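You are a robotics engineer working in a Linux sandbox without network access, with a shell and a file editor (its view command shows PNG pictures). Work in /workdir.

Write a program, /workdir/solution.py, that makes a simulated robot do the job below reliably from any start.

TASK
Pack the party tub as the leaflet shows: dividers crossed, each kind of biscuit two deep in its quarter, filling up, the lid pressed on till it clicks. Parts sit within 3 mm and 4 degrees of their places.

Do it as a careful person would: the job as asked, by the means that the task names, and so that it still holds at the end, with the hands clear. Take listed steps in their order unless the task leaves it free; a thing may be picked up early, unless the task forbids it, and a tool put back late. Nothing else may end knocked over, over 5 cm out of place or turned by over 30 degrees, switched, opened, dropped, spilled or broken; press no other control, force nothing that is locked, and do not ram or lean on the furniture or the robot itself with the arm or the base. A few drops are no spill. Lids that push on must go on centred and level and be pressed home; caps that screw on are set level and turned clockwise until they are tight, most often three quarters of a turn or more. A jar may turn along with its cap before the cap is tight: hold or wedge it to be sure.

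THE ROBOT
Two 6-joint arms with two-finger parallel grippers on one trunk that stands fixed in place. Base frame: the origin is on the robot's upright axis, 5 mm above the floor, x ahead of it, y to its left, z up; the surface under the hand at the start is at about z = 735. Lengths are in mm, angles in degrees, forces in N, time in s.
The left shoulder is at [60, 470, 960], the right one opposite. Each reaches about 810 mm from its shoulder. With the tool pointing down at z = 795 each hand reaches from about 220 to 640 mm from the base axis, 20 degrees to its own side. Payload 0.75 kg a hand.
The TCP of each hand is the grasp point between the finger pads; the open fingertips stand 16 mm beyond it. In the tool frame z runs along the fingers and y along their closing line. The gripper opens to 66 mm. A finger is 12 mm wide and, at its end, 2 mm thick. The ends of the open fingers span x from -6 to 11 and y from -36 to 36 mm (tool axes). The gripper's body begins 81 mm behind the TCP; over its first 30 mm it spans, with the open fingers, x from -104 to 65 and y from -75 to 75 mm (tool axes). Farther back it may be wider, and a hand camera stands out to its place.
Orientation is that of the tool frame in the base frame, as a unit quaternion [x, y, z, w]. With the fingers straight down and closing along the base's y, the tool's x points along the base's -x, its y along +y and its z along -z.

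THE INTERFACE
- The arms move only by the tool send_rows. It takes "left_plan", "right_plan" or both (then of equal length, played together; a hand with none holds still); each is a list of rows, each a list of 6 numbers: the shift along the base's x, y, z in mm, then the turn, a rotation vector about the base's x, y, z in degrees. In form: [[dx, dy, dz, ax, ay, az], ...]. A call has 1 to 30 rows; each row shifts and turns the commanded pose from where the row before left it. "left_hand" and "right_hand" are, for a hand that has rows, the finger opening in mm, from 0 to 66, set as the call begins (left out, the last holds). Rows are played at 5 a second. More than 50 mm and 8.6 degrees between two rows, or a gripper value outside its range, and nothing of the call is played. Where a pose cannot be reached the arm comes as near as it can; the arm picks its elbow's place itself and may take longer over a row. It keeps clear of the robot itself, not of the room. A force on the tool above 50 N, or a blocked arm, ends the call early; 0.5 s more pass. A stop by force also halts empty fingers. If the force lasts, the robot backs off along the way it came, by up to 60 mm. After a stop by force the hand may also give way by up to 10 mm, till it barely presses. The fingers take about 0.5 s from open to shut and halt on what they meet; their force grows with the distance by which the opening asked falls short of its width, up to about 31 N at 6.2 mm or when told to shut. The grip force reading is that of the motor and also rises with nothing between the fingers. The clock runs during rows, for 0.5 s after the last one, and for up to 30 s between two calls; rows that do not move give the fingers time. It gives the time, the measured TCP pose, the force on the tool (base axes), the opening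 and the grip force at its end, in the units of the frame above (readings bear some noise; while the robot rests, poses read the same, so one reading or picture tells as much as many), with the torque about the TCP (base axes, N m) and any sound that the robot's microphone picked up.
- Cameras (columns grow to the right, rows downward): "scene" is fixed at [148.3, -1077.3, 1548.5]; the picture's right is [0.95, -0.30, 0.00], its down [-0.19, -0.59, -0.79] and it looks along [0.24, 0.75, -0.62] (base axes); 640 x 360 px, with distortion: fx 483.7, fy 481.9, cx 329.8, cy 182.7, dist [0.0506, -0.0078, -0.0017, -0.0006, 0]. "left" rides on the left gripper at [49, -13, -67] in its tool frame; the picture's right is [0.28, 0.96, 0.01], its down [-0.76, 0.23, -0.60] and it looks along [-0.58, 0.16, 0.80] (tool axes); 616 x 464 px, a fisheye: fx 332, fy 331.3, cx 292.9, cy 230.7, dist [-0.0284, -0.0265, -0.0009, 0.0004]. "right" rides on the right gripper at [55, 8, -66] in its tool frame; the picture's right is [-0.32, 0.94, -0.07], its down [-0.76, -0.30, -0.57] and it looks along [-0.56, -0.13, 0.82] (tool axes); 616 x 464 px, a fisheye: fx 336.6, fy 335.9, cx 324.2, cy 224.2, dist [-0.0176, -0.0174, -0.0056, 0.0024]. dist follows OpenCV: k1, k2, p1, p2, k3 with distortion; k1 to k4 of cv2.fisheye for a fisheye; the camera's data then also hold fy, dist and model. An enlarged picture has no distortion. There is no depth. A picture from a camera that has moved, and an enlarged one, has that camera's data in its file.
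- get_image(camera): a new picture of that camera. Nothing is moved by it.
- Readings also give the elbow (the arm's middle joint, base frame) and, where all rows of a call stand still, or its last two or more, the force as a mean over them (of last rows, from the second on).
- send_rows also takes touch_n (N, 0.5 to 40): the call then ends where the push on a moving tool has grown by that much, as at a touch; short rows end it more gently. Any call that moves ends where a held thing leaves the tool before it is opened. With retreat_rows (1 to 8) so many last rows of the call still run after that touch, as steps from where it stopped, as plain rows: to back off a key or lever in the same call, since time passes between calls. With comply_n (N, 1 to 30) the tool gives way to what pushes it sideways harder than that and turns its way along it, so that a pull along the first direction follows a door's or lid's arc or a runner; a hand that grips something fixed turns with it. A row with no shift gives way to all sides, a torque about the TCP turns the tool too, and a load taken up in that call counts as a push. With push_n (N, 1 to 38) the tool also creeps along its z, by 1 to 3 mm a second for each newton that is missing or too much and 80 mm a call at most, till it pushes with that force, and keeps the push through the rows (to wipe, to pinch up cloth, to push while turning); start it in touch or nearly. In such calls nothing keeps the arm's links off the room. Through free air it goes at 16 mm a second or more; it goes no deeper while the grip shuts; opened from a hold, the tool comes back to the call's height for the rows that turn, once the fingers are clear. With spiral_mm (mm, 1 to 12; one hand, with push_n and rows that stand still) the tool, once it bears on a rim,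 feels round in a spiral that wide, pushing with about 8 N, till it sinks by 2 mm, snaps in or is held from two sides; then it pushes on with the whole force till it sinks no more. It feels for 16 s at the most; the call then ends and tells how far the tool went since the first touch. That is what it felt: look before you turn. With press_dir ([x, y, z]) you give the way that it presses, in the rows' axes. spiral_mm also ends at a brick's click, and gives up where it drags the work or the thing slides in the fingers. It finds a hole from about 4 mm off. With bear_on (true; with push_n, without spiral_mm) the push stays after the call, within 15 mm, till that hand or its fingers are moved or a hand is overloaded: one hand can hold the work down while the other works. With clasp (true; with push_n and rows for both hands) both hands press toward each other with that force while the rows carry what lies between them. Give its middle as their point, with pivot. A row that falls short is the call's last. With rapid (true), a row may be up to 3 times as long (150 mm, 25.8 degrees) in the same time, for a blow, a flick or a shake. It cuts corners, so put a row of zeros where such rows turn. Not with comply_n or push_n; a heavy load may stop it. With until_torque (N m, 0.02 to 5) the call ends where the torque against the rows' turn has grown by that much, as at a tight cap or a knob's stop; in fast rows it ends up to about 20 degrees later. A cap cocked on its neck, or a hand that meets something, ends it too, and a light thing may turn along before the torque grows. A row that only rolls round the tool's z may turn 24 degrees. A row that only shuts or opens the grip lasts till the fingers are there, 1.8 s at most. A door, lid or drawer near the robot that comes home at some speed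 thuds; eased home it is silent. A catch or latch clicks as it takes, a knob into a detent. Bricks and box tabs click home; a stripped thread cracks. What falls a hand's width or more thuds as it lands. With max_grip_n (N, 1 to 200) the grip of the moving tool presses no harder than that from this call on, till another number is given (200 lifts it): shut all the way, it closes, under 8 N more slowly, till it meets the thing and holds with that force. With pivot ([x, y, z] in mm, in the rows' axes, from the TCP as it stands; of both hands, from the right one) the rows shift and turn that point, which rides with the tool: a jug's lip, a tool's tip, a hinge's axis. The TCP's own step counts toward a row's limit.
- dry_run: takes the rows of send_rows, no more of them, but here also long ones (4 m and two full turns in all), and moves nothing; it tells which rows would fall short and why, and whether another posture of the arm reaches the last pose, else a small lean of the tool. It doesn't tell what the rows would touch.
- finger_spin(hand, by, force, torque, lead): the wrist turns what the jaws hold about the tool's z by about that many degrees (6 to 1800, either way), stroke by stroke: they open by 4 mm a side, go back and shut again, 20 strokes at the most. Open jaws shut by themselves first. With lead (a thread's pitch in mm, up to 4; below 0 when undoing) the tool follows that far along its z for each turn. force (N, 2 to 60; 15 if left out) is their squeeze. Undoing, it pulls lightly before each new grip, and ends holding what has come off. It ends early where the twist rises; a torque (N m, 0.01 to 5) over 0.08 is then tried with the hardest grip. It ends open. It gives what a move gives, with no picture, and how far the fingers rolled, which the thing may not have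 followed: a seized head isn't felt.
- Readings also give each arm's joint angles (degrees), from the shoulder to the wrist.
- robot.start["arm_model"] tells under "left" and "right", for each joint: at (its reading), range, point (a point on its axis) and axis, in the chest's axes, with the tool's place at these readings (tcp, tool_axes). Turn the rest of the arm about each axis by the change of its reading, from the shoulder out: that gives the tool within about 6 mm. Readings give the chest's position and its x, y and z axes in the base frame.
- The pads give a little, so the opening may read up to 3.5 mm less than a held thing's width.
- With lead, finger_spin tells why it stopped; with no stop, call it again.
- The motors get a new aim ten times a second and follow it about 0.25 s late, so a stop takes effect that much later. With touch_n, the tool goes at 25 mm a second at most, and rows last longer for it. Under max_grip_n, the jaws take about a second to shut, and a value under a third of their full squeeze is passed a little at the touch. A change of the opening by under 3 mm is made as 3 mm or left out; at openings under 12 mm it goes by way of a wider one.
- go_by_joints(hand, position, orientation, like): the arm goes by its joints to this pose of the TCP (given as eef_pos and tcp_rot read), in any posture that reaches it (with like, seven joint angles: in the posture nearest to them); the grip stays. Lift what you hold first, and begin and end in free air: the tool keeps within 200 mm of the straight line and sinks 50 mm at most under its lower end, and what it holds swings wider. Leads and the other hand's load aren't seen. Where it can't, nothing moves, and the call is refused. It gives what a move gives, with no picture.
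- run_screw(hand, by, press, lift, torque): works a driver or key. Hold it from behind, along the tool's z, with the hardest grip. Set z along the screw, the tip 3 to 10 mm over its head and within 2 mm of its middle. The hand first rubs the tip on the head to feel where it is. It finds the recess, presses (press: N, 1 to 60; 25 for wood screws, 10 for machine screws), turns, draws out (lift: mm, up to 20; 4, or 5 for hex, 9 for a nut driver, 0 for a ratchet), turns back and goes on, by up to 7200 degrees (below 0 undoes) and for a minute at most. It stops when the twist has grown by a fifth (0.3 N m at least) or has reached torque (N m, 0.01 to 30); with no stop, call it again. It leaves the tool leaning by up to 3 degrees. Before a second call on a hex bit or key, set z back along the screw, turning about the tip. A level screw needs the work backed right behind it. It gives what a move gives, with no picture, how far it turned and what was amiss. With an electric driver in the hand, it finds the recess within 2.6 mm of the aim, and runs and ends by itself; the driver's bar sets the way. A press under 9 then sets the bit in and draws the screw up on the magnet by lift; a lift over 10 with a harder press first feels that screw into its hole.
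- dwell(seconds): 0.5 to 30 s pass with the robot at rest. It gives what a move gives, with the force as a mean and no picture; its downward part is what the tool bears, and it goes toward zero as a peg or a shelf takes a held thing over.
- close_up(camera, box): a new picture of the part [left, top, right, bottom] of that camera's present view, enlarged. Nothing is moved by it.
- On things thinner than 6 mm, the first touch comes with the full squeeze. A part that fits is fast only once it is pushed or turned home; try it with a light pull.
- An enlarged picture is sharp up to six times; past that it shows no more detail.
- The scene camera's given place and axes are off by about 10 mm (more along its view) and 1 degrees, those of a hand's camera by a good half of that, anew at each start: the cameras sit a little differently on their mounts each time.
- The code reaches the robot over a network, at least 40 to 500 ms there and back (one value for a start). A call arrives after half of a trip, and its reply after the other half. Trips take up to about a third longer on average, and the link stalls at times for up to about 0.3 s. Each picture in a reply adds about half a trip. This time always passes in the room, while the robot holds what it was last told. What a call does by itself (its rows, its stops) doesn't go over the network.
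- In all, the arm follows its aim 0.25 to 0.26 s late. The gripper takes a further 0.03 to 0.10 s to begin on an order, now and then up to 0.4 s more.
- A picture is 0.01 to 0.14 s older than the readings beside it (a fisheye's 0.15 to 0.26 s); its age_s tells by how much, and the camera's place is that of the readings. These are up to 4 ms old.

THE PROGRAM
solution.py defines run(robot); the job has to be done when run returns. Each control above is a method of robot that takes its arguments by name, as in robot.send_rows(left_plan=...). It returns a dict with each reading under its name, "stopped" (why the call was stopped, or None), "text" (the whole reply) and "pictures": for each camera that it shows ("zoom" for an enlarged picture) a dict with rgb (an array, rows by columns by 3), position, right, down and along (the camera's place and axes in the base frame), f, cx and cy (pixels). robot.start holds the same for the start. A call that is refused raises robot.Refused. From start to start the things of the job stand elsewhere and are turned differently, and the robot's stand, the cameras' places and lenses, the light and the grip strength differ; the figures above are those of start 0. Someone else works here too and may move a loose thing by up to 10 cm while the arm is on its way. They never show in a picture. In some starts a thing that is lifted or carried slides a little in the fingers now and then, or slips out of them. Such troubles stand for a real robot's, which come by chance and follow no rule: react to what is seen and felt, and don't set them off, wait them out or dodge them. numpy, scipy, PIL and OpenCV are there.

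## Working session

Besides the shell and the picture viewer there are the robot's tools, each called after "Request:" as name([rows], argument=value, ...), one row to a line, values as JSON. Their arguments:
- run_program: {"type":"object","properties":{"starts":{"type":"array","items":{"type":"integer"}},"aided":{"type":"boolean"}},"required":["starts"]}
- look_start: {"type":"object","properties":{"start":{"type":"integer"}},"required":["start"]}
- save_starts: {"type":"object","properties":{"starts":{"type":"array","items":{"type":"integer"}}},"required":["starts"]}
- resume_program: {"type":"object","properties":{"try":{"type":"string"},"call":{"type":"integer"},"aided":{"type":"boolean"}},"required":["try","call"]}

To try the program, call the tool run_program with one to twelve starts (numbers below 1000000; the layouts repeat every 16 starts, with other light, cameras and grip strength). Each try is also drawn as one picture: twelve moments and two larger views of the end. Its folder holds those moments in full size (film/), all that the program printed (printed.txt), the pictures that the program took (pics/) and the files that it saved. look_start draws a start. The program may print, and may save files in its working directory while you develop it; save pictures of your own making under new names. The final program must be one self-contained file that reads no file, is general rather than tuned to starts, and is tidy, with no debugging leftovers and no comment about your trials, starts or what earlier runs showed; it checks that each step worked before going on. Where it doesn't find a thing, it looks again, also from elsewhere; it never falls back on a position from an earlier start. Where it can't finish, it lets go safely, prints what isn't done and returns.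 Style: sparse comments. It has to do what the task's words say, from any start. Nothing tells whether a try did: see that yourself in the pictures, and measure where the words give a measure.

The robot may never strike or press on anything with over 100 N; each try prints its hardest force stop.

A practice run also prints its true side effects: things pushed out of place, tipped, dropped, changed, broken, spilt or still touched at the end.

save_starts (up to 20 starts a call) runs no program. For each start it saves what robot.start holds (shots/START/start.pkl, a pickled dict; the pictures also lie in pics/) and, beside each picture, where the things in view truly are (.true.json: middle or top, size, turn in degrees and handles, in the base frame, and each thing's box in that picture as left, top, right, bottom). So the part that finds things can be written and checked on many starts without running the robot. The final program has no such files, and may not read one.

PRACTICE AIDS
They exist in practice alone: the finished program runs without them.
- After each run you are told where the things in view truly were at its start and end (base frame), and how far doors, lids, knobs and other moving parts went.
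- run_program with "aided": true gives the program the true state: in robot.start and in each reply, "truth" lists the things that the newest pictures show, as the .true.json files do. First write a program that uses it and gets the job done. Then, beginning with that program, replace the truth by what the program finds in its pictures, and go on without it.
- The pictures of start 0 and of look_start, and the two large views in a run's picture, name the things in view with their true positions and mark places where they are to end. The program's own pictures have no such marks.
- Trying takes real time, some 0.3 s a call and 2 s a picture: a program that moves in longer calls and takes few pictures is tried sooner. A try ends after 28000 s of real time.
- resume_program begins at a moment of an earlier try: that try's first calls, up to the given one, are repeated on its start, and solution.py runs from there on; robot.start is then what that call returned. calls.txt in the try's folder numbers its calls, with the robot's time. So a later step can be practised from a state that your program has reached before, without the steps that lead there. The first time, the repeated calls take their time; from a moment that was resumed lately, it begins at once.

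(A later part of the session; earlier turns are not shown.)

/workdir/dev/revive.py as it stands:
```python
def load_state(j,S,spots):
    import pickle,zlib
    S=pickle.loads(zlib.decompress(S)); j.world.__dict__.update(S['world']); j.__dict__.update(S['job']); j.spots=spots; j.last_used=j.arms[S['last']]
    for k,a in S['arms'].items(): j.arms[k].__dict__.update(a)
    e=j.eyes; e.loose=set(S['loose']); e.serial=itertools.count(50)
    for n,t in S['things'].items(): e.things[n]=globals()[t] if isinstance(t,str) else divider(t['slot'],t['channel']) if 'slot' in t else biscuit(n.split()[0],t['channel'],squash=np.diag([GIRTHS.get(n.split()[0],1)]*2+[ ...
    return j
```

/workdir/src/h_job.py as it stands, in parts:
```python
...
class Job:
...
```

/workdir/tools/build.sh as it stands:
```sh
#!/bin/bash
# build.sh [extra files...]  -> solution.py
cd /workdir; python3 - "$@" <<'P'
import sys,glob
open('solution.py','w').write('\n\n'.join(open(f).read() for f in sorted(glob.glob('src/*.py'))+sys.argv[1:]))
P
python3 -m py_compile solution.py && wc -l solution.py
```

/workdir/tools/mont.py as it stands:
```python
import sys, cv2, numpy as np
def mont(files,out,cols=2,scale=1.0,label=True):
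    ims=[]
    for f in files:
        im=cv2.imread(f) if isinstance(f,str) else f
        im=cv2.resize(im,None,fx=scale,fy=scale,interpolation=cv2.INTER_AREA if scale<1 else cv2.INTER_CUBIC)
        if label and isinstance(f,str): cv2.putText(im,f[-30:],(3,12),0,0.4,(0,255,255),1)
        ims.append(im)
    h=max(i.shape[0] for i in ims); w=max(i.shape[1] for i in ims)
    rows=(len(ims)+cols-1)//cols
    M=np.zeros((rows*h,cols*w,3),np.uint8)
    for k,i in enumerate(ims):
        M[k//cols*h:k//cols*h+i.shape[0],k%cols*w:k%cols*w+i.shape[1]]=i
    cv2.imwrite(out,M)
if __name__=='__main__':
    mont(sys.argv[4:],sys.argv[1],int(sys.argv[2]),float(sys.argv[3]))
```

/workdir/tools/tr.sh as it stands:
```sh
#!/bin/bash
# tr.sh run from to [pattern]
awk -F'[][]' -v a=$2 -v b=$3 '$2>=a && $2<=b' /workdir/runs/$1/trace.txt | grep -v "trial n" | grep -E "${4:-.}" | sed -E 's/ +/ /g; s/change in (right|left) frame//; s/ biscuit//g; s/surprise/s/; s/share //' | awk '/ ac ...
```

```bash
cd /workdir && cat > dev/x.py <<'E'
Job.pack_biscuits=Job.close_tub=lambda s:None
E
tools/build.sh dev/x.py dev/trace.py && cat dev/trace.py && cat tools/score.py && cat dev/lib.py
```

```text
2432 solution.py

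# ======== development tracing (never part of the final file)
import pickle, os, time, traceback, zlib
MARK=[0]
np.set_printoptions(precision=1, suppress=True, linewidth=200, floatmode='fixed')
LOG=[]; TXT=open('trace.txt','w'); CALLS=[0]; TRUTH={}
def say(*a): print(f'[{CALLS[0]}]',*a,file=TXT,flush=True)
SNAPS={}; JOB=[]
def snapshot(j):
    w=dict(j.world.__dict__); w['cov']=w['cov'].copy()
    th={n:('TUB' if t is TUB else 'LID' if t is LID else 'FALLEN_LID' if t is FALLEN_LID else dict(t.shape.keywords)) for n,t in j.eyes.things.items()}
    job={a:b for a,b in j.__dict__.items() if a not in('world','arms','left','right','eyes','last_used','spots')}
    return zlib.compress(pickle.dumps(dict(world=w,arms={k:{a:b for a,b in arm.__dict__.items() if a not in('robot','world','reply')} for k,arm in j.arms.items()},job=job,last=j.last_used.side,loose=j.eyes.loose,things=th)),1)
class Spy:
    def __init__(s,r):
        s._r=r; s.start=r.start; s.Refused=r.Refused; LOG.append(('start',{},r.start)); TRUTH['now']=TRUTH['start']=r.start.get('truth')
    def __getattr__(s,n):
        def f(**k):
            if CALLS[0]>1100: raise SystemError('too many calls')
            if JOB and (n!='send_rows' or LOG[-1][0]!='send_rows' or MARK[0]): SNAPS[CALLS[0]]=snapshot(JOB[0]); MARK[0]=0
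            r=getattr(s._r,n)(**k); CALLS[0]+=1
            q=dict(r)
            if q.get('pictures'): q['pictures']={c:{a:(cv2.imencode('.png',b)[1] if a=='rgb' else b) for a,b in p.items()} for c,p in r['pictures'].items()}
            LOG.append((n,k,q))
            if r.get('truth'): TRUTH['now']=r['truth']
            if r.get('stopped'): say('STOPPED',r['stopped'])
            for a in r:
                if 'sound' in a or 'hear' in a: say('SOUND',a,r[a])
            return r
        return f
VIEWS=[]
_v0=View.__init__
def _v(s,p,c):
    _v0(s,p,c); s.call=CALLS[0]; s.im=np.ascontiguousarray(np.clip(s.rgb[...,::-1]*200,0,255).astype(np.uint8)); VIEWS.append((s.call,c,s.im)); cv2.putText(s.im,f'{s.call}',(5,s.im.shape[0]-8),0,.8,(0,255,255),2)
View.__init__=_v
def _dots(im,uv,col,r=1):
    for u in np.reshape(uv,(-1,2)):
        if abs(u).max()<3000: cv2.circle(im,tuple(int(round(a*8)) for a in u),int(r*8),col,-1,cv2.LINE_AA,3)
_f0=World.fit
QUIET=[0]
def _show(view,name,f):
    say(f'   fit {view.camera[:5]} {name} n{f.count}/{f.seen.sum()} share {f.share:.2f} surprise {f.surprise:.1f}')
    if name!='trial': uv=view.project(apply(f.pose,f.points)); _dots(view.im,uv[f.seen],(0,0,255)); _dots(view.im,uv[f.matched],(255,0,255))
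def _f(s,view,name,shape,start=None,reach=None):
    f=_f0(s,view,name,shape,start,reach)
    if not QUIET[0]: _show(view,name,f)
    return f
World.fit=_f
_a0=World.accept
def _a(s,view,name,f):
    if QUIET[0]==2: return _a0(s,view,name,f)
    h=view.camera.split()[0]; h=h if h in SHOULDERS else 'right'
    b=s.pose(name,h); _a0(s,view,name,f); uv=view.project(apply(f.pose,f.points)); _dots(view.im,uv[f.seen],(0,0,255)); _dots(view.im,uv[f.matched],(0,255,0))
    say(f'      accept {name}: change in {h} frame',difference(s.pose(name,h),b),f'k {s.scale:.3f}')
World.accept=_a
_g0=Arm.go
def _g(s,*p,**k):
    n=CALLS[0]; _g0(s,*p,**k)
    if k.get('within'): say(f'   go {s.side} calls {CALLS[0]-n} err',difference(s.pose,p[-1]),'F',s.reply.get(s.side+'_mean force'))
Arm.go=_g
_p0=Arm.grip
def _p(s,*a,**k):
    _p0(s,*a,**k); say(f'   grip {a[0]:.1f}',*a[1:],'->',s.opening,s.reply[s.side+'_grip_force'])
Arm.grip=_p
def _wrap(cls,n,show=False):
    f=getattr(cls,n)
    def g(s,*a,**k):
        MARK[0]=1
        if not show: say('==',n,*[getattr(x,'side',x) for x in a if isinstance(x,(str,int,Arm))])
        r=f(s,*a,**k)
        if show: say('  ',n,'->',r)
        return r
    setattr(cls,n,g)
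for _n in dir(Job):
    if _n.split('_')[0] in('survey','read','locate','find','take','fit','pass','pack','set','press','recover','hover','pick','check','nudge','draw','turn','stand','inspect','free','look','round','deliver','fetch','sort','drag','put','note','close'): _wrap(Job,_n)
for _n in('read_leaflet','identify_divider','notice_biscuits'): _wrap(Eyes,_n,True)
def _wf(n):
    f=globals()[n]
    def g(*a,**k):
        r=f(*a,**k); say('  ',n,'->',str(r).replace('np.float64','').replace('np.int64','').replace('np.float32','')); return r
    globals()[n]=g
_wf('slot_scores'); _wf('drawn_order')
def tell():
    T=TRUTH['now']
    tub=[t for t in T or [] if t['name']=='party tub']
    if not tub: return ''
    tub=tub[0]; k=tub['size'][0]/160; yaw=wrap(tub['yaw'],90); out=[]
    for t in T:
        p=(np.array(t['centre'])-tub['centre'])@rot_z(yaw); z=t['foot_top_z'][0]-tub['foot_top_z'][0]
        if abs(p[:2]).max()<90 and t['name'].endswith(' biscuit'): out.append(f"{t['name'][:2]} z{z:.0f} {p[:2]-np.sign(p[:2])*39.4*k} t{t['tilt']}")
    return '; '.join(out)
_l0=Job.look_into_tub
def _l(s,*a,**k):
    r=_l0(s,*a,**k); say('   TUB est','; '.join(f"{st[-1][:2]} {s.world.pose(st[-1],'tub')[:2,3]-q*s.world.scale}{'' if st[-1] in r else '?'}" for st,q in zip(s.stacks,QUARTERS) if st),'| true',tell()); return r
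Job.look_into_tub=_l
PLACED=[]
_k0=Job.stack
def _k(s,name,quarter):
    arm=s.holder()
    if arm:
        w=s.world; e=apply(w.pose(name,'tub'),BISCUIT_MIDDLE*w.scale)-BISCUIT_MIDDLE*w.scale-apply(inverse(w.pose('tub')),s.biscuit_seat(quarter))
        say('   PLACE',name[:2],arm.side[0],'L',len(s.stacks[quarter]),e,f'tilt {tilt_of(w.pose(name)):.0f} pitch {180-tilt_of(arm.pose):.0f} room {s.room(arm.pose,arm.opening+4.5):.1f} toolx',w.pose(arm.side,'tub')[:2,0])
    _k0(s,name,quarter)
Job.stack=_k
_c0=Job.note_hold
def _c(s,arm,name,*a,**k):
    say('   close_on',name,'tips in thing',apply(inverse(s.world.pose(name)),arm.tips),f'pitch {180-tilt_of(arm.pose):.0f} depth {41.3*s.world.scale-arm.opening:.1f} F',arm.reply[arm.side+'_grip_force']); _c0(s,arm,name,*a,**k)
Job.note_hold=_c
_e0=Job.lid_is_square
def _e(s):
    ok=_e0(s); T={t['name']:t for t in TRUTH['now'] or []}; r=difference(s.world.pose("lid"), s.lid_seat(s.flip))
    say('   LID est',ok,r,'| true',*([np.subtract(T['tub lid']['centre'],T['party tub']['centre'])-[0,0,32.1*s.world.scale],wrap(T['tub lid']['yaw']-T['party tub']['yaw'],90),T['tub lid']['tilt']] if 'tub lid' in T and 'party tub' in T else [])); return ok
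Job.lid_is_square=_e
_s0=Eyes.fit_strays
def _s(s,shots,kind,point):
    P=_s0(s,shots,kind,point); T=TRUTH['now'] or []; tub=[t for t in T if t['name']=='party tub']; B=inverse(s.world.pose('tub')); k=s.world.scale
    tr=(lambda c:(np.array(c)-[*tub[0]['centre'][:2],tub[0]['foot_top_z'][0]])@rot_z(wrap(tub[0]['yaw'],90))) if tub else lambda c:apply(B,c)
    say('   STRAY',kind[:4],'at',apply(B,point),*[f'{apply(p,BISCUIT_MIDDLE*k)} t{tilt_of(p):.0f}' for p in P],'| true',*[f"{tr(t['centre'])} t{t['tilt']}" for t in T if t['name'].startswith(kind[:4])])
    for p in P:
        for v,C in shots:
            for Q,c in((ring(20.65,0,24),(255,0,0)),(np.r_[ring(20.65,12,24),ring(9,12,10)],(255,255,0))): _dots(v.im,v.project(apply(C@p,Q*k)),c)
    return P
Eyes.fit_strays=_s
_h0=Eyes.track_held
def _h(s,view,arm):
    QUIET[0]=1; r=_h0(s,view,arm); QUIET[0]=0; say('   held',arm.held,r,'slide',s.world[arm.side+' grip']); return r
Eyes.track_held=_h
_ts0=Eyes.track_from_side
def _ts(s,c,arm):
    QUIET[0]=1; _ts0(s,c,arm); QUIET[0]=0; say('   side',arm.held,'slide',s.world[arm.side+' grip'][[0,2,4]])
Eyes.track_from_side=_ts
_w00=Job.watch
def _w01(s,arm):
    r=_w00(s,arm); T=TRUTH['now'] or []; tub=[t for t in T if t['name']=='party tub']; ds=[t for t in T if t['name']=='tub divider']
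    if arm.held in SLOTS:
        E=s.world.pose(arm.held,'tub'); o=[]
        if tub and ds:
            tub=tub[0]; yaw=wrap(tub['yaw'],90); d=min(ds,key=lambda t:norm(t['centre']-s.place(arm.held,17*UP))+50*((t['tilt']>90)!=(SLOTS[arm.held]<0)))
            o=[(np.array(d['centre'])-[*tub['centre'][:2],tub['foot_top_z'][0]])@rot_z(yaw),wrap(d['yaw']-yaw,90),d['tilt']]
        say('   DIV',r,'ends',apply(inverse(s.divider_seat(arm.held,0)),s.place(arm.held,[[-76,0,0],[76,0,0]]))[:,1],apply(E,17*s.world.scale*UP),'%.1f %.1f'%(wrap(yaw_of(E),90),tilt_of(E)),'| true',*o)
    return r
Job.watch=_w01
_t0=Eyes.track_tub
def _t(s,*a):
    QUIET[0]=1; r=_t0(s,*a); QUIET[0]=0; return r
Eyes.track_tub=_t
_b0=Eyes.believe
def _b(s,view,name,f,*a):
    if QUIET[0]: _show(view,name,f)
    return _b0(s,view,name,f,*a)
Eyes.believe=_b
_j0=Job.__init__
def _j(s,r): _j0(s,r); JOB[:]=[s]
Job.__init__=_j
_print=print
def print(*a,**k):
    if 'file' not in k: say('!!',*a); a=(f'[{CALLS[0]}]',)+tuple(str(x).replace('; the commanded pose is now the measured one','').replace('pack quarter ','q')[:130] for x in a)
    _print(*a,**k)
_run=run
def run(robot):
    try: _run(Spy(robot))
    except Exception: traceback.print_exc(); say(traceback.format_exc())
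    pickle.dump(dict(SNAPS,spots=JOB[0].spots if JOB else []),open('snaps.pkl','wb'))
    pickle.dump(LOG,open('log.pkl','wb'))
    pickle.dump([(n,c,cv2.imencode('.jpg',im,[1,92])[1]) for n,c,im in VIEWS],open('views.pkl','wb'))
# score.py run... : end state from the newest truth in each aided log, and what was placed when
import sys,pickle,numpy as np
def rz(a): a=np.radians(a); return np.array([[np.cos(a),-np.sin(a)],[np.sin(a),np.cos(a)]])
def state(T):
    tub=[t for t in T if t['name']=='party tub']
    if not tub: return ''
    tub=tub[0]; k=tub['size'][0]/160; yaw=(tub['yaw']+45)%90-45; out=[]
    for t in T:
        p=(np.array(t['centre'][:2])-tub['centre'][:2])@rz(yaw); z=t['foot_top_z'][0]-tub['foot_top_z'][0]
        if abs(p).max()>90 or t is tub: continue
        if t['name'].endswith(' biscuit'): e=p-np.sign(p)*39.4*k; out.append(f"{t['name'][:2]}{'FB'[int(p[0]>0)]}{'RL'[int(p[1]>0)]} z{z:.0f} ({e[0]:.1f},{e[1]:.1f}){'!' if np.hypot(*e)>2.7 else ''}"+(f" tilt{t['tilt']}" if t['tilt']>1 else ''))
        elif 'divider' in t['name'] or 'lid' in t['name']: out.append(f"{t['name'][4:7]} z{z:.0f} ({p[0]:.1f},{p[1]:.1f}) y{(t['yaw']-yaw+45)%90-45:.0f} t{t['tilt']}")
    return '; '.join(out)
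if __name__=='__main__':
    for run in sys.argv[1:]:
        L=pickle.load(open(f'/workdir/runs/{run}/log.pkl','rb'))
        T=[r['truth'] for _,_,r in L if r.get('truth') and r.get('pictures') and any(t['name']=='party tub' for t in r['truth'])]
        print(run,state(T[-1]))
import sys,os,glob,json,pickle
sys.path.insert(0,'/workdir/tools'); sys.path.insert(0,'/workdir/dev')
from mont import mont
for _f in sorted(glob.glob('/workdir/src/*.py')): exec(compile(open(_f).read(),_f,'exec'))
np.set_printoptions(precision=2,suppress=True,linewidth=200,floatmode='fixed',sign=' ')
def picfiles(run): return sorted(glob.glob(f'{run}/pics/*.png'),key=lambda f:(int(f.split('/')[-1].split('_')[0]),f))
def loadf(f): p=json.load(open(f[:-3]+'json')); p['rgb']=cv2.imread(f)[...,::-1]; return p
def load(run,n): return loadf(picfiles(run)[3+n])
def pics(run):
    L=[e for e in pickle.load(open(run+'/log.pkl','rb')) if e[0]=='pic']
    return [dict(i=i,cam=e[2],tag=e[3],r=e[5]) for i,e in enumerate(L)]
RUNS=sorted(glob.glob('/workdir/runs/009_*'))
def show(v): return np.ascontiguousarray(np.clip(v.rgb[...,::-1]*200,0,255).astype(np.uint8))
def dots(im,uv,col,r=1):
    for u in np.reshape(uv,(-1,2)):
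        if abs(u).max()<3000: cv2.circle(im,tuple(int(round(a*8)) for a in u),int(r*8),col,-1,cv2.LINE_AA,3)
    return im
def drawfit(im,v,f):
    uv=v.project(apply(f.pose,f.points)); dots(im,uv[f.matched],(0,255,0)); dots(im,uv[f.seen&~f.matched],(0,0,255)); dots(im,uv[~f.seen],(255,0,0)); return im
def logpic(L,n,cam=None):
    P=L[n][2]['pictures']; p=dict(P[cam] if cam else list(P.values())[0])
    if p['rgb'].ndim<3: p['rgb']=cv2.imdecode(p['rgb'],1)
    return p
def getlog(run): return pickle.load(open(f'/workdir/runs/{run}/log.pkl','rb'))
class FakeArm:
    def __init__(s,side,o,h=None): s.side,s.opening,s.held=side,o,h
def revive(d):
    import copy
    w=World.__new__(World); w.__dict__.update(copy.deepcopy(d['world']))
    e=Eyes.__new__(Eyes); e.world=w; e.arms={k:FakeArm(k,o,d['held'] if k==d['side'] else None) for k,o in d['opening'].items()}; e.things={'tub':TUB}; e.loose={}; e.as_laid_out=False; e.serial=itertools.count(100)
    p=dict(list(d['pic'].values())[0]); p['rgb']=cv2.imdecode(p['rgb'],1)
    return w,e,e.mask(View(p,d['side']))
def looks(pat='*'):
    for f in sorted(glob.glob(f'/workdir/data/looks_{pat}.pkl')):
        yield from pickle.load(open(f,'rb'))
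exec(open('/workdir/dev/revive.py').read())
_C={}
def rundata(run):
    if run not in _C: _C.clear(); _C[run]=getlog(run),pickle.load(open(f'/workdir/runs/{run}/snaps.pkl','rb'))
    return _C[run]
class Out(BaseException): pass
class Replay:
    class Refused(Exception): pass
    def __init__(s,L,n):
        s.L,s.n=L,n; first=[e[2] for e in L if e[0]=='get_image' or e[0]=='start']
        P={}
        for r in first[::-1]: P.update(r.get('pictures') or {})
        s.start=dict([e[2] for e in L[:n+1] if 'left_opening' in e[2]][-1],pictures={c:s.dec(p) for c,p in P.items()})
    def dec(s,p): return dict(p,rgb=p['rgb'] if p['rgb'].ndim==3 else cv2.imdecode(p['rgb'],1))
    def __getattr__(s,name):
        def f(**k):
            s.n+=1
            if s.n>=len(s.L) or s.L[s.n][0]!=name: raise Out(f'diverged at {s.n}')
            r=dict(s.L[s.n][2]); r['pictures']={c:s.dec(p) for c,p in (r.get('pictures') or {}).items()}; s.truth=r.get('truth'); return r
        return f
def job_at(run,n):
    """the job as it was after call n, running today's source, on a robot that replays the log"""
    L,S=rundata(run); return load_state(Job(Replay(L,n)),S[n],S['spots'])
```

Request:
run_program(starts=[69,72,79,98,33], aided=true)

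```text
start 69: the program ran to its end; ended at 231 s after 112 calls; force stops 0; side effects: none; picture: runs/040_start69/film.png
truly, at the start (base frame, mm): party tub middle [420.0, -34.0, 763.0], turned -67.0 degrees; tub divider middle [434.0, -371.0, 764.0], turned -173.0 degrees; tub divider middle [434.0, -406.0, 764.0], turned -167.0 degrees; pandan biscuit middle [316.0, 181.0, 750.0], turned -135.0 degrees; pandan biscuit middle [292.0, 311.0, 750.0], turned 0.0 degrees; chocolate biscuit middle [249.0, 150.0, 750.0], turned -97.0 degrees; chocolate biscuit middle [319.0, 115.0, 750.0], turned -175.0 degrees; strawberry biscuit middle [233.0, 303.0, 750.0], turned -80.0 degrees; strawberry biscuit middle [309.0, 250.0, 750.0], turned -175.0 degrees; butter biscuit middle [263.0, 99.0, 750.0], turned 115.0 degrees; butter biscuit middle [247.0, 220.0, 750.0], turned 111.0 degrees; tub lid middle [439.0, -258.0, 763.0], turned -80.0 degrees; middle bearing block middle [471.0, 316.0, 762.0], turned -137.0 degrees; lower bearing block middle [395.0, 375.0, 750.0], turned -31.0 degrees; upper bearing block middle [514.0, 382.0, 761.0], turned -131.0 degrees; biscuit tray middle [281.0, 198.0, 746.0], turned -82.0 degrees
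truly, at the end (base frame, mm): party tub middle [418.0, -35.0, 763.0], turned -67.0 degrees; tub divider middle [418.0, -35.0, 761.0], turned -67.0 degrees; tub divider middle [418.0, -35.0, 761.0], turned 23.0 degrees; pandan biscuit middle [316.0, 181.0, 750.0], turned -135.0 degrees; pandan biscuit middle [292.0, 311.0, 750.0], turned 0.0 degrees; chocolate biscuit middle [249.0, 150.0, 750.0], turned -97.0 degrees; chocolate biscuit middle [319.0, 115.0, 750.0], turned -175.0 degrees; strawberry biscuit middle [233.0, 303.0, 750.0], turned -80.0 degrees; strawberry biscuit middle [309.0, 250.0, 750.0], turned -175.0 degrees; butter biscuit middle [263.0, 99.0, 750.0], turned 115.0 degrees; butter biscuit middle [247.0, 220.0, 750.0], turned 111.0 degrees; tub lid middle [439.0, -258.0, 763.0], turned -80.0 degrees; lower bearing block middle [404.0, 459.0, 750.0], turned -81.0 degrees; lower bearing block middle [395.0, 375.0, 750.0], turned -31.0 degrees; middle bearing block middle [477.0, 454.0, 762.0], turned -78.0 degrees; upper bearing block middle [514.0, 382.0, 761.0], turned -131.0 degrees

start 72: the program ran to its end; ended at 200 s after 112 calls; force stops 0; side effects: none; picture: runs/040_start72/film.png
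truly, at the start (base frame, mm): party tub middle [472.0, -197.0, 766.0], turned -73.0 degrees; tub divider middle [499.0, -559.0, 767.0], turned 158.0 degrees; tub divider middle [494.0, -627.0, 767.0], turned -178.0 degrees; pandan biscuit middle [355.0, -45.0, 752.0], turned -145.0 degrees; pandan biscuit middle [404.0, 99.0, 752.0], turned -150.0 degrees; chocolate biscuit middle [329.0, 151.0, 752.0], turned -147.0 degrees; chocolate biscuit middle [415.0, 190.0, 752.0], turned 60.0 degrees; strawberry biscuit middle [339.0, 88.0, 752.0], turned 22.0 degrees; strawberry biscuit middle [335.0, 17.0, 752.0], turned 159.0 degrees; butter biscuit middle [425.0, 45.0, 752.0], turned -148.0 degrees; butter biscuit middle [421.0, -45.0, 752.0], turned 81.0 degrees; tub lid middle [477.0, -420.0, 766.0], turned 97.0 degrees; biscuit tray middle [387.0, 68.0, 746.0], turned -86.0 degrees; lower bearing block middle [515.0, 206.0, 750.0], turned -60.0 degrees; lower bearing block middle [496.0, 262.0, 750.0], turned -95.0 degrees; middle bearing block middle [580.0, 178.0, 762.0], turned -49.0 degrees
truly, at the end (base frame, mm): party tub middle [474.0, -197.0, 766.0], turned -73.0 degrees; tub divider middle [474.0, -197.0, 763.0], turned -73.0 degrees; tub divider middle [475.0, -196.0, 763.0], turned -162.0 degrees; pandan biscuit middle [355.0, -45.0, 752.0], turned -145.0 degrees; pandan biscuit middle [404.0, 99.0, 752.0], turned -150.0 degrees; chocolate biscuit middle [329.0, 151.0, 752.0], turned -147.0 degrees; chocolate biscuit middle [415.0, 190.0, 752.0], turned 60.0 degrees; strawberry biscuit middle [339.0, 88.0, 752.0], turned 22.0 degrees; strawberry biscuit middle [335.0, 17.0, 752.0], turned 159.0 degrees; butter biscuit middle [425.0, 45.0, 752.0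], turned -148.0 degrees; butter biscuit middle [421.0, -45.0, 752.0], turned 81.0 degrees; tub lid middle [477.0, -420.0, 766.0], turned 97.0 degrees; lid board middle [487.0, -480.0, 752.0], turned -85.0 degrees; handwheel roller middle [479.0, 667.0, 777.0], turned -70.0 degrees; lower bearing block middle [496.0, 262.0, 750.0], turned -95.0 degrees; roller rest middle [515.0, 697.0, 761.0], turned -70.0 degrees

start 79: the program ran to its end; ended at 199 s after 113 calls; force stops 0; side effects: none; picture: runs/040_start79/film.png
truly, at the start (base frame, mm): party tub middle [439.0, -220.0, 759.0], turned -98.0 degrees; tub divider middle [407.0, -584.0, 761.0], turned 176.0 degrees; tub divider middle [396.0, -625.0, 761.0], turned 172.0 degrees; chocolate biscuit middle [345.0, 28.0, 745.0], turned -92.0 degrees; chocolate biscuit middle [308.0, 98.0, 745.0], turned -51.0 degrees; pandan biscuit middle [388.0, 65.0, 745.0], turned -82.0 degrees; pandan biscuit middle [360.0, 135.0, 745.0], turned -164.0 degrees; strawberry biscuit middle [415.0, 2.0, 745.0], turned -84.0 degrees; strawberry biscuit middle [290.0, 162.0, 745.0], turned 84.0 degrees; butter biscuit middle [359.0, -46.0, 745.0], turned -37.0 degrees; butter biscuit middle [366.0, 205.0, 745.0], turned 0.0 degrees; tub lid middle [417.0, -448.0, 760.0], turned 107.0 degrees; biscuit tray middle [353.0, 81.0, 739.0], turned -73.0 degrees; middle bearing block middle [529.0, 190.0, 754.0], turned -27.0 degrees; lower bearing block middle [476.0, 230.0, 743.0], turned -56.0 degrees; lower bearing block middle [409.0, 321.0, 743.0], turned -94.0 degrees
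truly, at the end (base frame, mm):

start 98: the program ran to its end; ended at 254 s after 114 calls; force stops 0; side effects: none; picture: runs/040_start98/film.png
truly, at the start (base frame, mm): party tub middle [314.0, -282.0, 756.0], turned -96.0 degrees; tub divider middle [251.0, -602.0, 758.0], turned 170.0 degrees; tub divider middle [228.0, -672.0, 758.0], turned 171.0 degrees; pandan biscuit middle [259.0, 87.0, 743.0], turned -112.0 degrees; pandan biscuit middle [286.0, 142.0, 743.0], turned -69.0 degrees; chocolate biscuit middle [300.0, 1.0, 743.0], turned -131.0 degrees; chocolate biscuit middle [261.0, -45.0, 743.0], turned -129.0 degrees; strawberry biscuit middle [242.0, 31.0, 743.0], turned 127.0 degrees; strawberry biscuit middle [313.0, 56.0, 743.0], turned -144.0 degrees; butter biscuit middle [353.0, 145.0, 743.0], turned 74.0 degrees; butter biscuit middle [199.0, -48.0, 743.0], turned 100.0 degrees; tub lid middle [252.0, -474.0, 757.0], turned -107.0 degrees; lower bearing block middle [417.0, 98.0, 742.0], turned -45.0 degrees; biscuit tray middle [271.0, 53.0, 738.0], turned -112.0 degrees; middle bearing block middle [501.0, 119.0, 755.0], turned -96.0 degrees; lid board middle [247.0, -549.0, 743.0], turned -99.0 degrees
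truly, at the end (base frame, mm): party tub middle [314.0, -284.0, 756.0], turned -96.0 degrees; tub divider middle [314.0, -284.0, 754.0], turned -96.0 degrees; tub divider middle [314.0, -284.0, 754.0], turned 174.0 degrees; pandan biscuit middle [259.0, 87.0, 743.0], turned -112.0 degrees; pandan biscuit middle [286.0, 142.0, 743.0], turned -69.0 degrees; chocolate biscuit middle [300.0, 1.0, 743.0], turned -131.0 degrees; chocolate biscuit middle [261.0, -45.0, 743.0], turned -129.0 degrees; strawberry biscuit middle [242.0, 31.0, 743.0], turned 127.0 degrees; strawberry biscuit middle [313.0, 56.0, 743.0], turned -144.0 degrees; butter biscuit middle [353.0, 145.0, 743.0], turned 74.0 degrees; butter biscuit middle [199.0, -48.0, 743.0], turned 100.0 degrees; tub lid middle [252.0, -474.0, 757.0], turned -107.0 degrees; lid board middle [247.0, -548.0, 743.0], turned -99.0 degrees; handwheel roller middle [504.0, 661.0, 771.0], turned -44.0 degrees; lower bearing block middle [434.0, 239.0, 742.0], turned -59.0 degrees; middle bearing block middle [509.0, 216.0, 755.0], turned -79.0 degrees

start 33: the program ran to its end; ended at 387 s after 215 calls; force stops 0; side effects: none; picture: runs/040_start33/film.png
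truly, at the start (base frame, mm): party tub middle [401.0, -345.0, 760.0], turned -95.0 degrees; tub divider middle [297.0, -692.0, 761.0], turned 157.0 degrees; tub divider middle [296.0, -741.0, 761.0], turned 157.0 degrees; pandan biscuit middle [369.0, 54.0, 745.0], turned -62.0 degrees; pandan biscuit middle [418.0, -16.0, 745.0], turned 78.0 degrees; chocolate biscuit middle [352.0, -188.0, 745.0], turned -126.0 degrees; chocolate biscuit middle [436.0, -118.0, 745.0], turned 88.0 degrees; strawberry biscuit middle [368.0, -119.0, 745.0], turned 99.0 degrees; strawberry biscuit middle [437.0, 56.0, 745.0], turned 148.0 degrees; butter biscuit middle [348.0, -25.0, 745.0], turned -80.0 degrees; butter biscuit middle [437.0, -181.0, 745.0], turned 164.0 degrees; tub lid middle [319.0, -558.0, 760.0], turned 2.0 degrees; biscuit tray middle [394.0, -69.0, 740.0], turned -90.0 degrees; lid board middle [326.0, -624.0, 746.0], turned -113.0 degrees; lower bearing block middle [542.0, 63.0, 745.0], turned -49.0 degrees; lower bearing block middle [561.0, 150.0, 745.0], turned -45.0 degrees
truly, at the end (base frame, mm): 
[114] cross the dividers: the upper divider stuck on its way down
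[147] cross the dividers: the upper divider stuck on its way down
[170] cross the dividers: the right arm was stopped: stopped in row 4 (right hand): the held thing left the tool
```

```bash
cd /workdir && for s in 69 72 79 98 33; do echo "--- $s"; grep -E "DIV|side |!!" runs/040_start$s/trace.txt | cut -c1-150; done
```

```text
--- 69
[46]    side lower divider slide [ 1.6 -0.3 -5.4]
[47]    DIV True ends [ 0.8 -0.1] [-0.3 -1.5 70.3] -0.3 5.4 | true [-0.4 -0.9 71.0] 0.0 6
[50]    side lower divider slide [ 0.9  0.7 -5.5]
[51]    DIV True ends [-0.5 -0.9] [ 0.6 -0.3 74.1] -0.1 0.1 | true [ 0.9 -0.4 75.0] 0.0 0
[56]    side lower divider slide [ 0.5  0.7 -5.4]
[57]    DIV True ends [-20.6  17.2] [ 1.7  0.3 56.4] 15.6 0.3 | true [ 1.3  0.5 57.0] 15.0 0
[60]    side lower divider slide [ 0.9  1.1 -5.4]
[61]    DIV True ends [0.7 0.4] [-0.6 -0.9 55.8] -0.2 0.3 | true [-1.3 -0.5 57.0] 0.0 1
[68]    DIV True ends [-0.8 -0.6] [ 0.7  0.1 19.8] 0.1 0.2 | true [ 0.0  0.0 21.0] 0.0 1
[90]    side upper divider slide [-1.3  0.6 -0.0]
[91]    DIV True ends [-0.2 -0.0] [-0.1 -0.1 73.4] -0.1 0.5 | true [-0.4 -0.9 75.0] -1.0 180
[95]    side upper divider slide [-0.7  0.1  0.0]
[96]    DIV True ends [-18.7  17.1] [ 0.2 -0.7 56.1] -14.7 0.3 | true [-0.8 -1.8 57.0] -15.0 180
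[99]    side upper divider slide [-0.7  0.1  0.1]
[100]    DIV True ends [-0.1  0.3] [ 0.4  0.1 55.5] -0.1 0.3 | true [-0.4 -0.9 57.0] -1.0 180
[105]    DIV True ends [1.3 0.0] [ 0.8  0.7 18.7] 0.5 0.1 | true [ 0.0  0.0 20.0] 0.0 180
--- 72
[46]    side lower divider slide [ 5.8 -2.7 -0.7]
[47]    DIV True ends [-2.0 -1.9] [ 1.8 -3.7 86.4] -0.1 0.4 | true [ 2.0 -3.7 87.0] 1.0 1
[50]    side lower divider slide [ 4.5 -1.2 -1.0]
[51]    DIV True ends [-0.7 -0.9] [ 0.8 -0.4 84.5] 0.1 0.3 | true [ 1.0 -0.3 86.0] 1.0 0
[58]    side lower divider slide [ 1.9 -0.7 -0.9]
[59]    DIV True ends [-19.9  21.2] [-0.6 -0.4 62.0] -15.0 0.1 | true [-0.3 -1.0 63.0] -14.0 0
[62]    side lower divider slide [ 4.5 -0.9 -0.9]
[63]    DIV True ends [0.1 0.1] [-0.1 -0.7 63.3] 0.0 0.1 | true [-0.3 -1.0 64.0] 0.0 0
[68]    DIV True ends [-0.3 -0.8] [ 0.5 -0.4 21.9] 0.2 0.3 | true [ 0.3  1.0 23.0] 0.0 0
[91]    side upper divider slide [ 0.8 -0.6 -0.5]
[92]    DIV True ends [-0.0 -0.2] [-0.0 -0.0 84.5] -0.1 0.8 | true [ 0.0  0.0 86.0] -1.0 179
[96]    side upper divider slide [ 0.5 -0.2 -0.8]
[97]    DIV True ends [-20.6  20.2] [ 0.4 -0.2 63.2] 14.9 0.4 | true [ 0.0  0.0 64.0] 14.0 180
[100]    side upper divider slide [ 1.1  0.0 -0.5]
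[101]    DIV True ends [-0.1  0.5] [-0.0  0.2 62.7] 0.2 0.3 | true [ 0.0  0.0 64.0] 1.0 180
[106]    DIV True ends [0.1 0.3] [ 1.2  0.2 22.6] 0.1 0.4 | true [ 1.2  0.7 24.0] 0.0 180
--- 79
[53]    side lower divider slide [ 0.5 -0.1 -0.1]
[54]    DIV True ends [-0.4 -0.1] [ 0.2 -0.1 85.0] -0.1 0.3 | true [ 0.0  0.0 85.0] 0.0 0
[58]    side lower divider slide [-0.9  0.0 -0.8]
[59]    DIV True ends [-21.2  20.5] [ 0.2  0.9 64.3] -15.2 0.8 | true [-0.1  1.0 64.0] -15.0 0
[62]    side lower divider slide [ 0.5 -0.1 -0.7]
[63]    DIV True ends [-0.2 -0.2] [ 0.1  0.9 63.8] 0.0 0.2 | true [-0.1  1.0 64.0] 0.0 0
[68]    DIV False ends [0.5 0.4] [-0.4 -0.2 22.6] 0.0 0.2 | true [-0.1  1.0 22.0] 0.0 1
[90]    side upper divider slide [ 0.1 -0.2 -0.6]
[91]    DIV True ends [0.8 0.6] [ 1.4  0.7 84.9] 0.1 0.7 | true [ 0.9  1.1 85.0] 0.0 180
[96]    side upper divider slide [ 0.2 -0.3 -0.8]
[97]    DIV True ends [ 21.2 -19.7] [ 1.3  0.7 64.3] 14.9 0.3 | true [ 0.9  1.1 64.0] 15.0 180
[101]    side upper divider slide [ 0.1 -0.3 -0.6]
[102]    DIV True ends [-0.3  0.5] [ 1.1  0.1 63.8] -0.3 0.3 | true [ 1.0  0.1 64.0] 0.0 179
[107]    DIV True ends [-0.1 -0.3] [ 0.5 -0.1 22.8] 0.1 0.6 | true [ 1.0  0.1 22.0] 0.0 180
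--- 98
[49]    side lower divider slide [-3.2 -0.1 -0.3]
[50]    DIV True ends [-1.5 -0.6] [ 1.0  4.0 78.1] -0.3 0.6 | true [ 1.9  1.2 78.0] 0.0 0
[53]    side lower divider slide [-3.1 -0.3 -0.5]
[54]    DIV True ends [ 0.2 -0.0] [-0.1  1.7 80.2] 0.1 0.4 | true [ 0.2 -2.0 81.0] 1.0 0
[58]    side lower divider slide [-2.6  0.7 -0.4]
[59]    DIV True ends [-19.2  20.0] [-0.3 -2.3 59.6] -15.0 1.0 | true [ 0.3 -3.0 61.0] -15.0 1
[62]    side lower divider slide [-0.6  0.1  0.2]
[63]    DIV True ends [1.5 0.7] [-1.1  0.7 59.0] 0.3 0.1 | true [-1.0 -0.1 60.0] 1.0 0
[68]    DIV True ends [ 0.4 -0.6] [ 0.2 -0.0 20.0] 0.4 0.4 | true [ 0.9  1.1 21.0] 0.0 1
[92]    side upper divider slide [-0.1 -0.5 -0.7]
[93]    DIV True ends [0.9 1.2] [ 1.1  1.1 80.8] -0.1 0.8 | true [ 1.9  1.2 80.0] 0.0 180
[97]    side upper divider slide [-0.1 -0.2 -0.8]
[98]    DIV True ends [ 19.7 -20.3] [ 0.7 -0.3 60.8] 15.3 0.2 | true [ 1.0  0.1 60.0] 16.0 179
[101]    side upper divider slide [-0.1 -0.2 -0.6]
[102]    DIV True ends [1.5 1.2] [ 0.6  1.3 60.6] 0.1 0.2 | true [ 0.9  1.1 59.0] 0.0 180
[108]    DIV True ends [-0.1  0.3] [-0.0  0.1 21.9] -0.2 0.1 | true [ 0.0  0.0 21.0] 0.0 180
--- 33
[47]    side lower divider slide [ 5.2 -0.4 -3.5]
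[48]    DIV True ends [-2.4 -1.7] [ 2.0 -3.1 82.2] -0.3 3.7 | true [ 1.3 -3.9 83.0] -1.0 3
[51]    side lower divider slide [ 4.4  0.8 -3.4]
[52]    DIV True ends [-0.8 -1.2] [ 0.9  0.3 83.3] 0.2 0.4 | true [ 0.0  0.0 84.0] 0.0 0
[57]    side lower divider slide [ 4.5  0.9 -3.7]
[58]    DIV True ends [-21.5  19.8] [ 0.8  0.4 62.5] -15.2 0.1 | true [ 0.0  0.0 63.0] -15.0 0
[61]    side lower divider slide [ 4.0  1.0 -3.8]
[62]    DIV True ends [-1.0 -1.1] [ 1.1  0.7 61.4] 0.0 0.1 | true [ 0.0  0.0 62.0] 0.0 1
[67]    DIV False ends [0.8 1.2] [-1.0 -0.5 22.8] -0.1 0.5 | true [ 1.0  0.1 23.0] 0.0 1
[91]    side upper divider slide [-0.0 -0.0 -0.0]
[92]    DIV True ends [1.4 1.5] [ 4.9  1.4 83.3] -0.0 0.7 | true [-9.1  1.2 83.0] -1.0 179
[95]    side upper divider slide [-2.7  0.8  0.1]
[96]    DIV True ends [0.7 0.7] [ 4.5  0.7 82.4] -0.0 0.3 | true [-12.1   0.9  83.0] 0.0 180
[99]    side upper divider slide [-0.5  0.2 -0.4]
[100]    DIV True ends [0.1 0.3] [-1.2  0.2 83.6] -0.1 0.6 | true [-16.1   0.6  85.0] 0.0 180
[104]    side upper divider slide [-0.7  0.1 -0.8]
[105]    DIV True ends [ 21.0 -19.2] [ 1.0  0.9 63.2] 14.8 0.2 | true [-13.8  -3.2  65.0] 14.0 178
[108]    side upper divider slide [-0.6 -0.0  1.8]
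[109]    DIV True ends [0.4 0.1] [ 1.0  0.3 62.3] 0.1 1.9 | true [-14.0  -0.2  64.0] 0.0 177
[114] !! cross the dividers: the upper divider stuck on its way down
[121]    side upper divider slide [-0.9  0.0  1.6]
[122]    DIV True ends [-2.4 -2.4] [-2.0 -2.4 91.5] -0.0 19.0 | true [-17.9  -1.6  97.0] -1.0 160
[127]    side upper divider slide [-1.6 -3.8 20.3]
[128]    DIV True ends [-2.5 -1.7] [ 3.5 -2.0 81.1] -0.3 0.5 | true [-14.9  -1.3  81.0] -1.0 179
[131]    side upper divider slide [-3.2 -2.6 19.8]
[132]    DIV True ends [-0.4 -0.6] [ 0.5 -0.5 82.0] 0.1 0.3 | true [-18.1   0.4  83.0] -1.0 178
[136]    side upper divider slide [-3.8 -2.1 19.9]
[137]    DIV True ends [ 21.4 -19.4] [ 0.6  1.0 62.8] 15.0 0.2 | true [-16.8  -2.5  64.0] 14.0 177
[141]    side upper divider slide [-3.8 -2.1 19.9]
[142]    DIV True ends [-0.7  0.4] [ 1.7 -0.1 63.0] -0.4 2.6 | true [-17.1   0.5  64.0] -1.0 177
[147] !! cross the dividers: the upper divider stuck on its way down
[170] !! cross the dividers: the right arm was stopped: stopped in row 4 (right hand): the held thing left the tool; the commanded pose is now the mea
[194]    side upper divider slide [-0.6  0.2 -0.0]
[195]    DIV True ends [-0.2  0.6] [ 1.5  0.3 83.2] -0.3 0.3 | true [-0.1  1.0 84.0] -1.0 180
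[199]    side upper divider slide [-0.3 -0.0 -0.4]
[200]    DIV True ends [ 20.2 -21.5] [-0.7 -0.6 62.0] 15.3 0.2 | true [-2.0 -0.2 63.0] 15.0 180
[203]    side upper divider slide [-0.7 -0.1 -0.3]
[204]    DIV True ends [-0.2 -1.1] [ 1.1 -0.6 62.5] 0.3 0.3 | true [ 0.0  0.0 63.0] 0.0 180
[209]    DIV True ends [-0.4  0.0] [ 0.5 -0.1 21.8] -0.1 0.5 | true [ 0.0  0.0 22.0] -1.0 180
```

View /workdir/runs/040_start33/film.png

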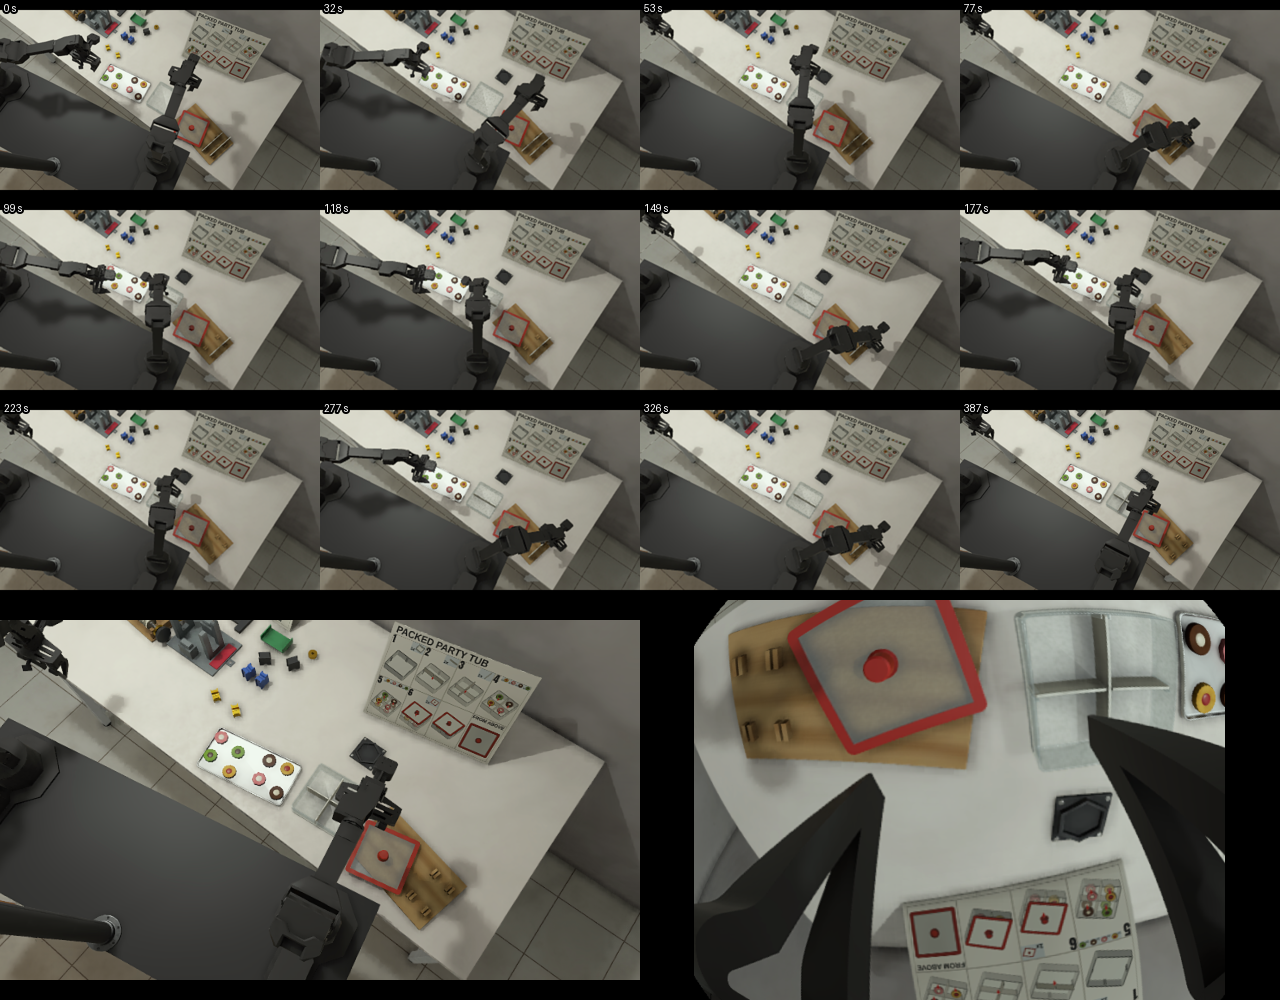

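```bash
cd /workdir && tools/tr.sh 040_start33 72 97 | cut -c1-170; python3 tools/views.py 040_start33 3 0.7 74 76 80 85 87 91 92 | tail -1; cat tools/views.py
```

```text
[72] fit right tub n45/48 0.94 s 1.2 =>  [1.4 0.5 0.2 0.3 0.1 0.3] k 1.035
[72] fit right lower divider n45/48 0.94 s 1.4 =>  [-0.7 -0.3 -0.3 0.2 0.5 -0.1] k 1.035
[72] TUB est | true 
[72] == fit_divider upper divider
[72] == take_divider upper divider
[72] == find_divider upper divider
[76] slot_scores -> {1: ((0.30868056), (-20.5)), -1: ((1.8957136), (-17.0))}
[76] slot_scores -> {1: ((0.5035292), (44.0)), -1: ((0.47243503), (44.0))} =>  [-0.2 -0.6 -1.9 0.2 -0.0 -0.0] k 1.035
[76] identify_divider -> True
[77] go right calls 1 err [ 0.6 0.8 0.5 -0.1 0.2 -0.3] F [1.4, -2.07, 5.24]
[78] fit right upper divider n32/46 0.70 s 3.6 =>  [-4.5 0.4 -0.4 -0.0 -0.2 0.1] k 1.034
[79] go right calls 1 err [-0.9 0.3 -0.7 0.1 0.2 0.1] F [-7.16, 6.74, 3.81]
[80] go right calls 1 err [-0.5 0.3 1.3 -0.2 -0.2 0.3] F [2.08, -1.48, 5.66]
[81] fit right upper divider n34/44 0.77 s 1.5 =>  [-1.4 0.0 -0.1 0.1 0.0 -0.0] k 1.034
[83] go right calls 2 err [-0.4 0.1 0.8 0.2 0.0 0.3] F [-4.56, 3.31, -1.36]
[84] grip 0.0 200 -> 2.0 32.5
[84] close_on upper divider tips in thing [-21.6 -0.1 23.0] pitch 0 depth 40.7 F 32.5
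[84] == note_hold right upper divider
[85] fit right upper divider n17/26 0.65 s 2.2 =>  [-2.4 0.1 -0.8 -0.1 0.0 0.0] k 1.035
[85] held upper divider True slide [-0.0 0.0 -0.0 0.0 -0.0 0.0]
[87] == hover right
[89] go right calls 2 err [ 1.1 0.7 0.1 0.2 -0.3 0.2] F [-9.61, -3.81, 2.16]
[91] fit left right n18/19 0.95 s 1.0 =>  [-0.8 3.3 -1.3 0.1 -0.2 -0.2] k 1.035
[91] fit left upper divider n31/52 0.60 s 2.3
[91] side upper divider slide [-0.0 -0.0 -0.0]
[92] fit right upper divider n16/25 0.64 s 2.9 =>  [-2.5 0.0 -0.4 0.1 -0.2 0.0] k 1.034
[92] held upper divider True slide [-0.0 0.0 -0.0 0.0 -0.2 0.0]
[92] fit right tub n66/70 0.94 s 0.7 =>  [ 1.0 -0.4 -0.1 0.0 0.1 -0.2] k 1.034
[92] DIV True ends [1.4 1.5] [ 4.9 1.4 83.3] -0.0 0.7 | true [-9.1 1.2 83.0] -1.0 179
[93] go right calls 1 err [ 1.4 0.6 0.3 -0.0 -0.1 -0.0] F [11.7, 3.65, -5.94]
[95] fit left right n18/19 0.95 s 0.4 =>  [-0.0 0.5 -0.0 0.1 -0.1 -0.0] k 1.034
[95] fit left upper divider n35/52 0.67 s 1.6 =>  [-3.4 2.9 4.5 0.3 -0.1 -0.2] k 1.034
[95] side upper divider slide [-2.7 0.8 0.1]
[96] fit right upper divider n20/27 0.74 s 1.5 =>  [-0.5 -0.1 0.1 -0.0 -0.5 0.1] k 1.034
[96] held upper divider True slide [-2.7 0.0 0.1 0.0 -0.6 0.0]
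[96] fit right tub n70/76 0.92 s 0.8 =>  [ 0.2 -0.2 -0.0 0.2 0.0 0.1] k 1.034
[96] DIV True ends [0.7 0.7] [ 4.5 0.7 82.4] -0.0 0.3 | true [-12.1 0.9 83.0] 0.0 180
[97] go right calls 1 err [ 0.5 0.1 0.8 0.1 -0.2 -0.0] F [13.13, 4.09, -6.02]
# views.py run cols scale calls...   (no calls: list)
import sys,pickle,cv2; sys.path.insert(0,'/workdir/tools')
from mont import mont
V=pickle.load(open(f'/workdir/runs/{sys.argv[1]}/views.pkl','rb'))
if len(sys.argv)<3: print(' '.join(f'{n}{c[0]}' for n,c,_ in V))
else: mont([cv2.imdecode(b,1) for a in sys.argv[4:] for n,c,b in V if n==int(a)],'/workdir/view/a.png',int(sys.argv[2]),float(sys.argv[3]))
```

```bash
cd /workdir && python3 tools/views.py 040_start33 3 0.8 76 78 81 85 91 95
```

```text
(no output)
```

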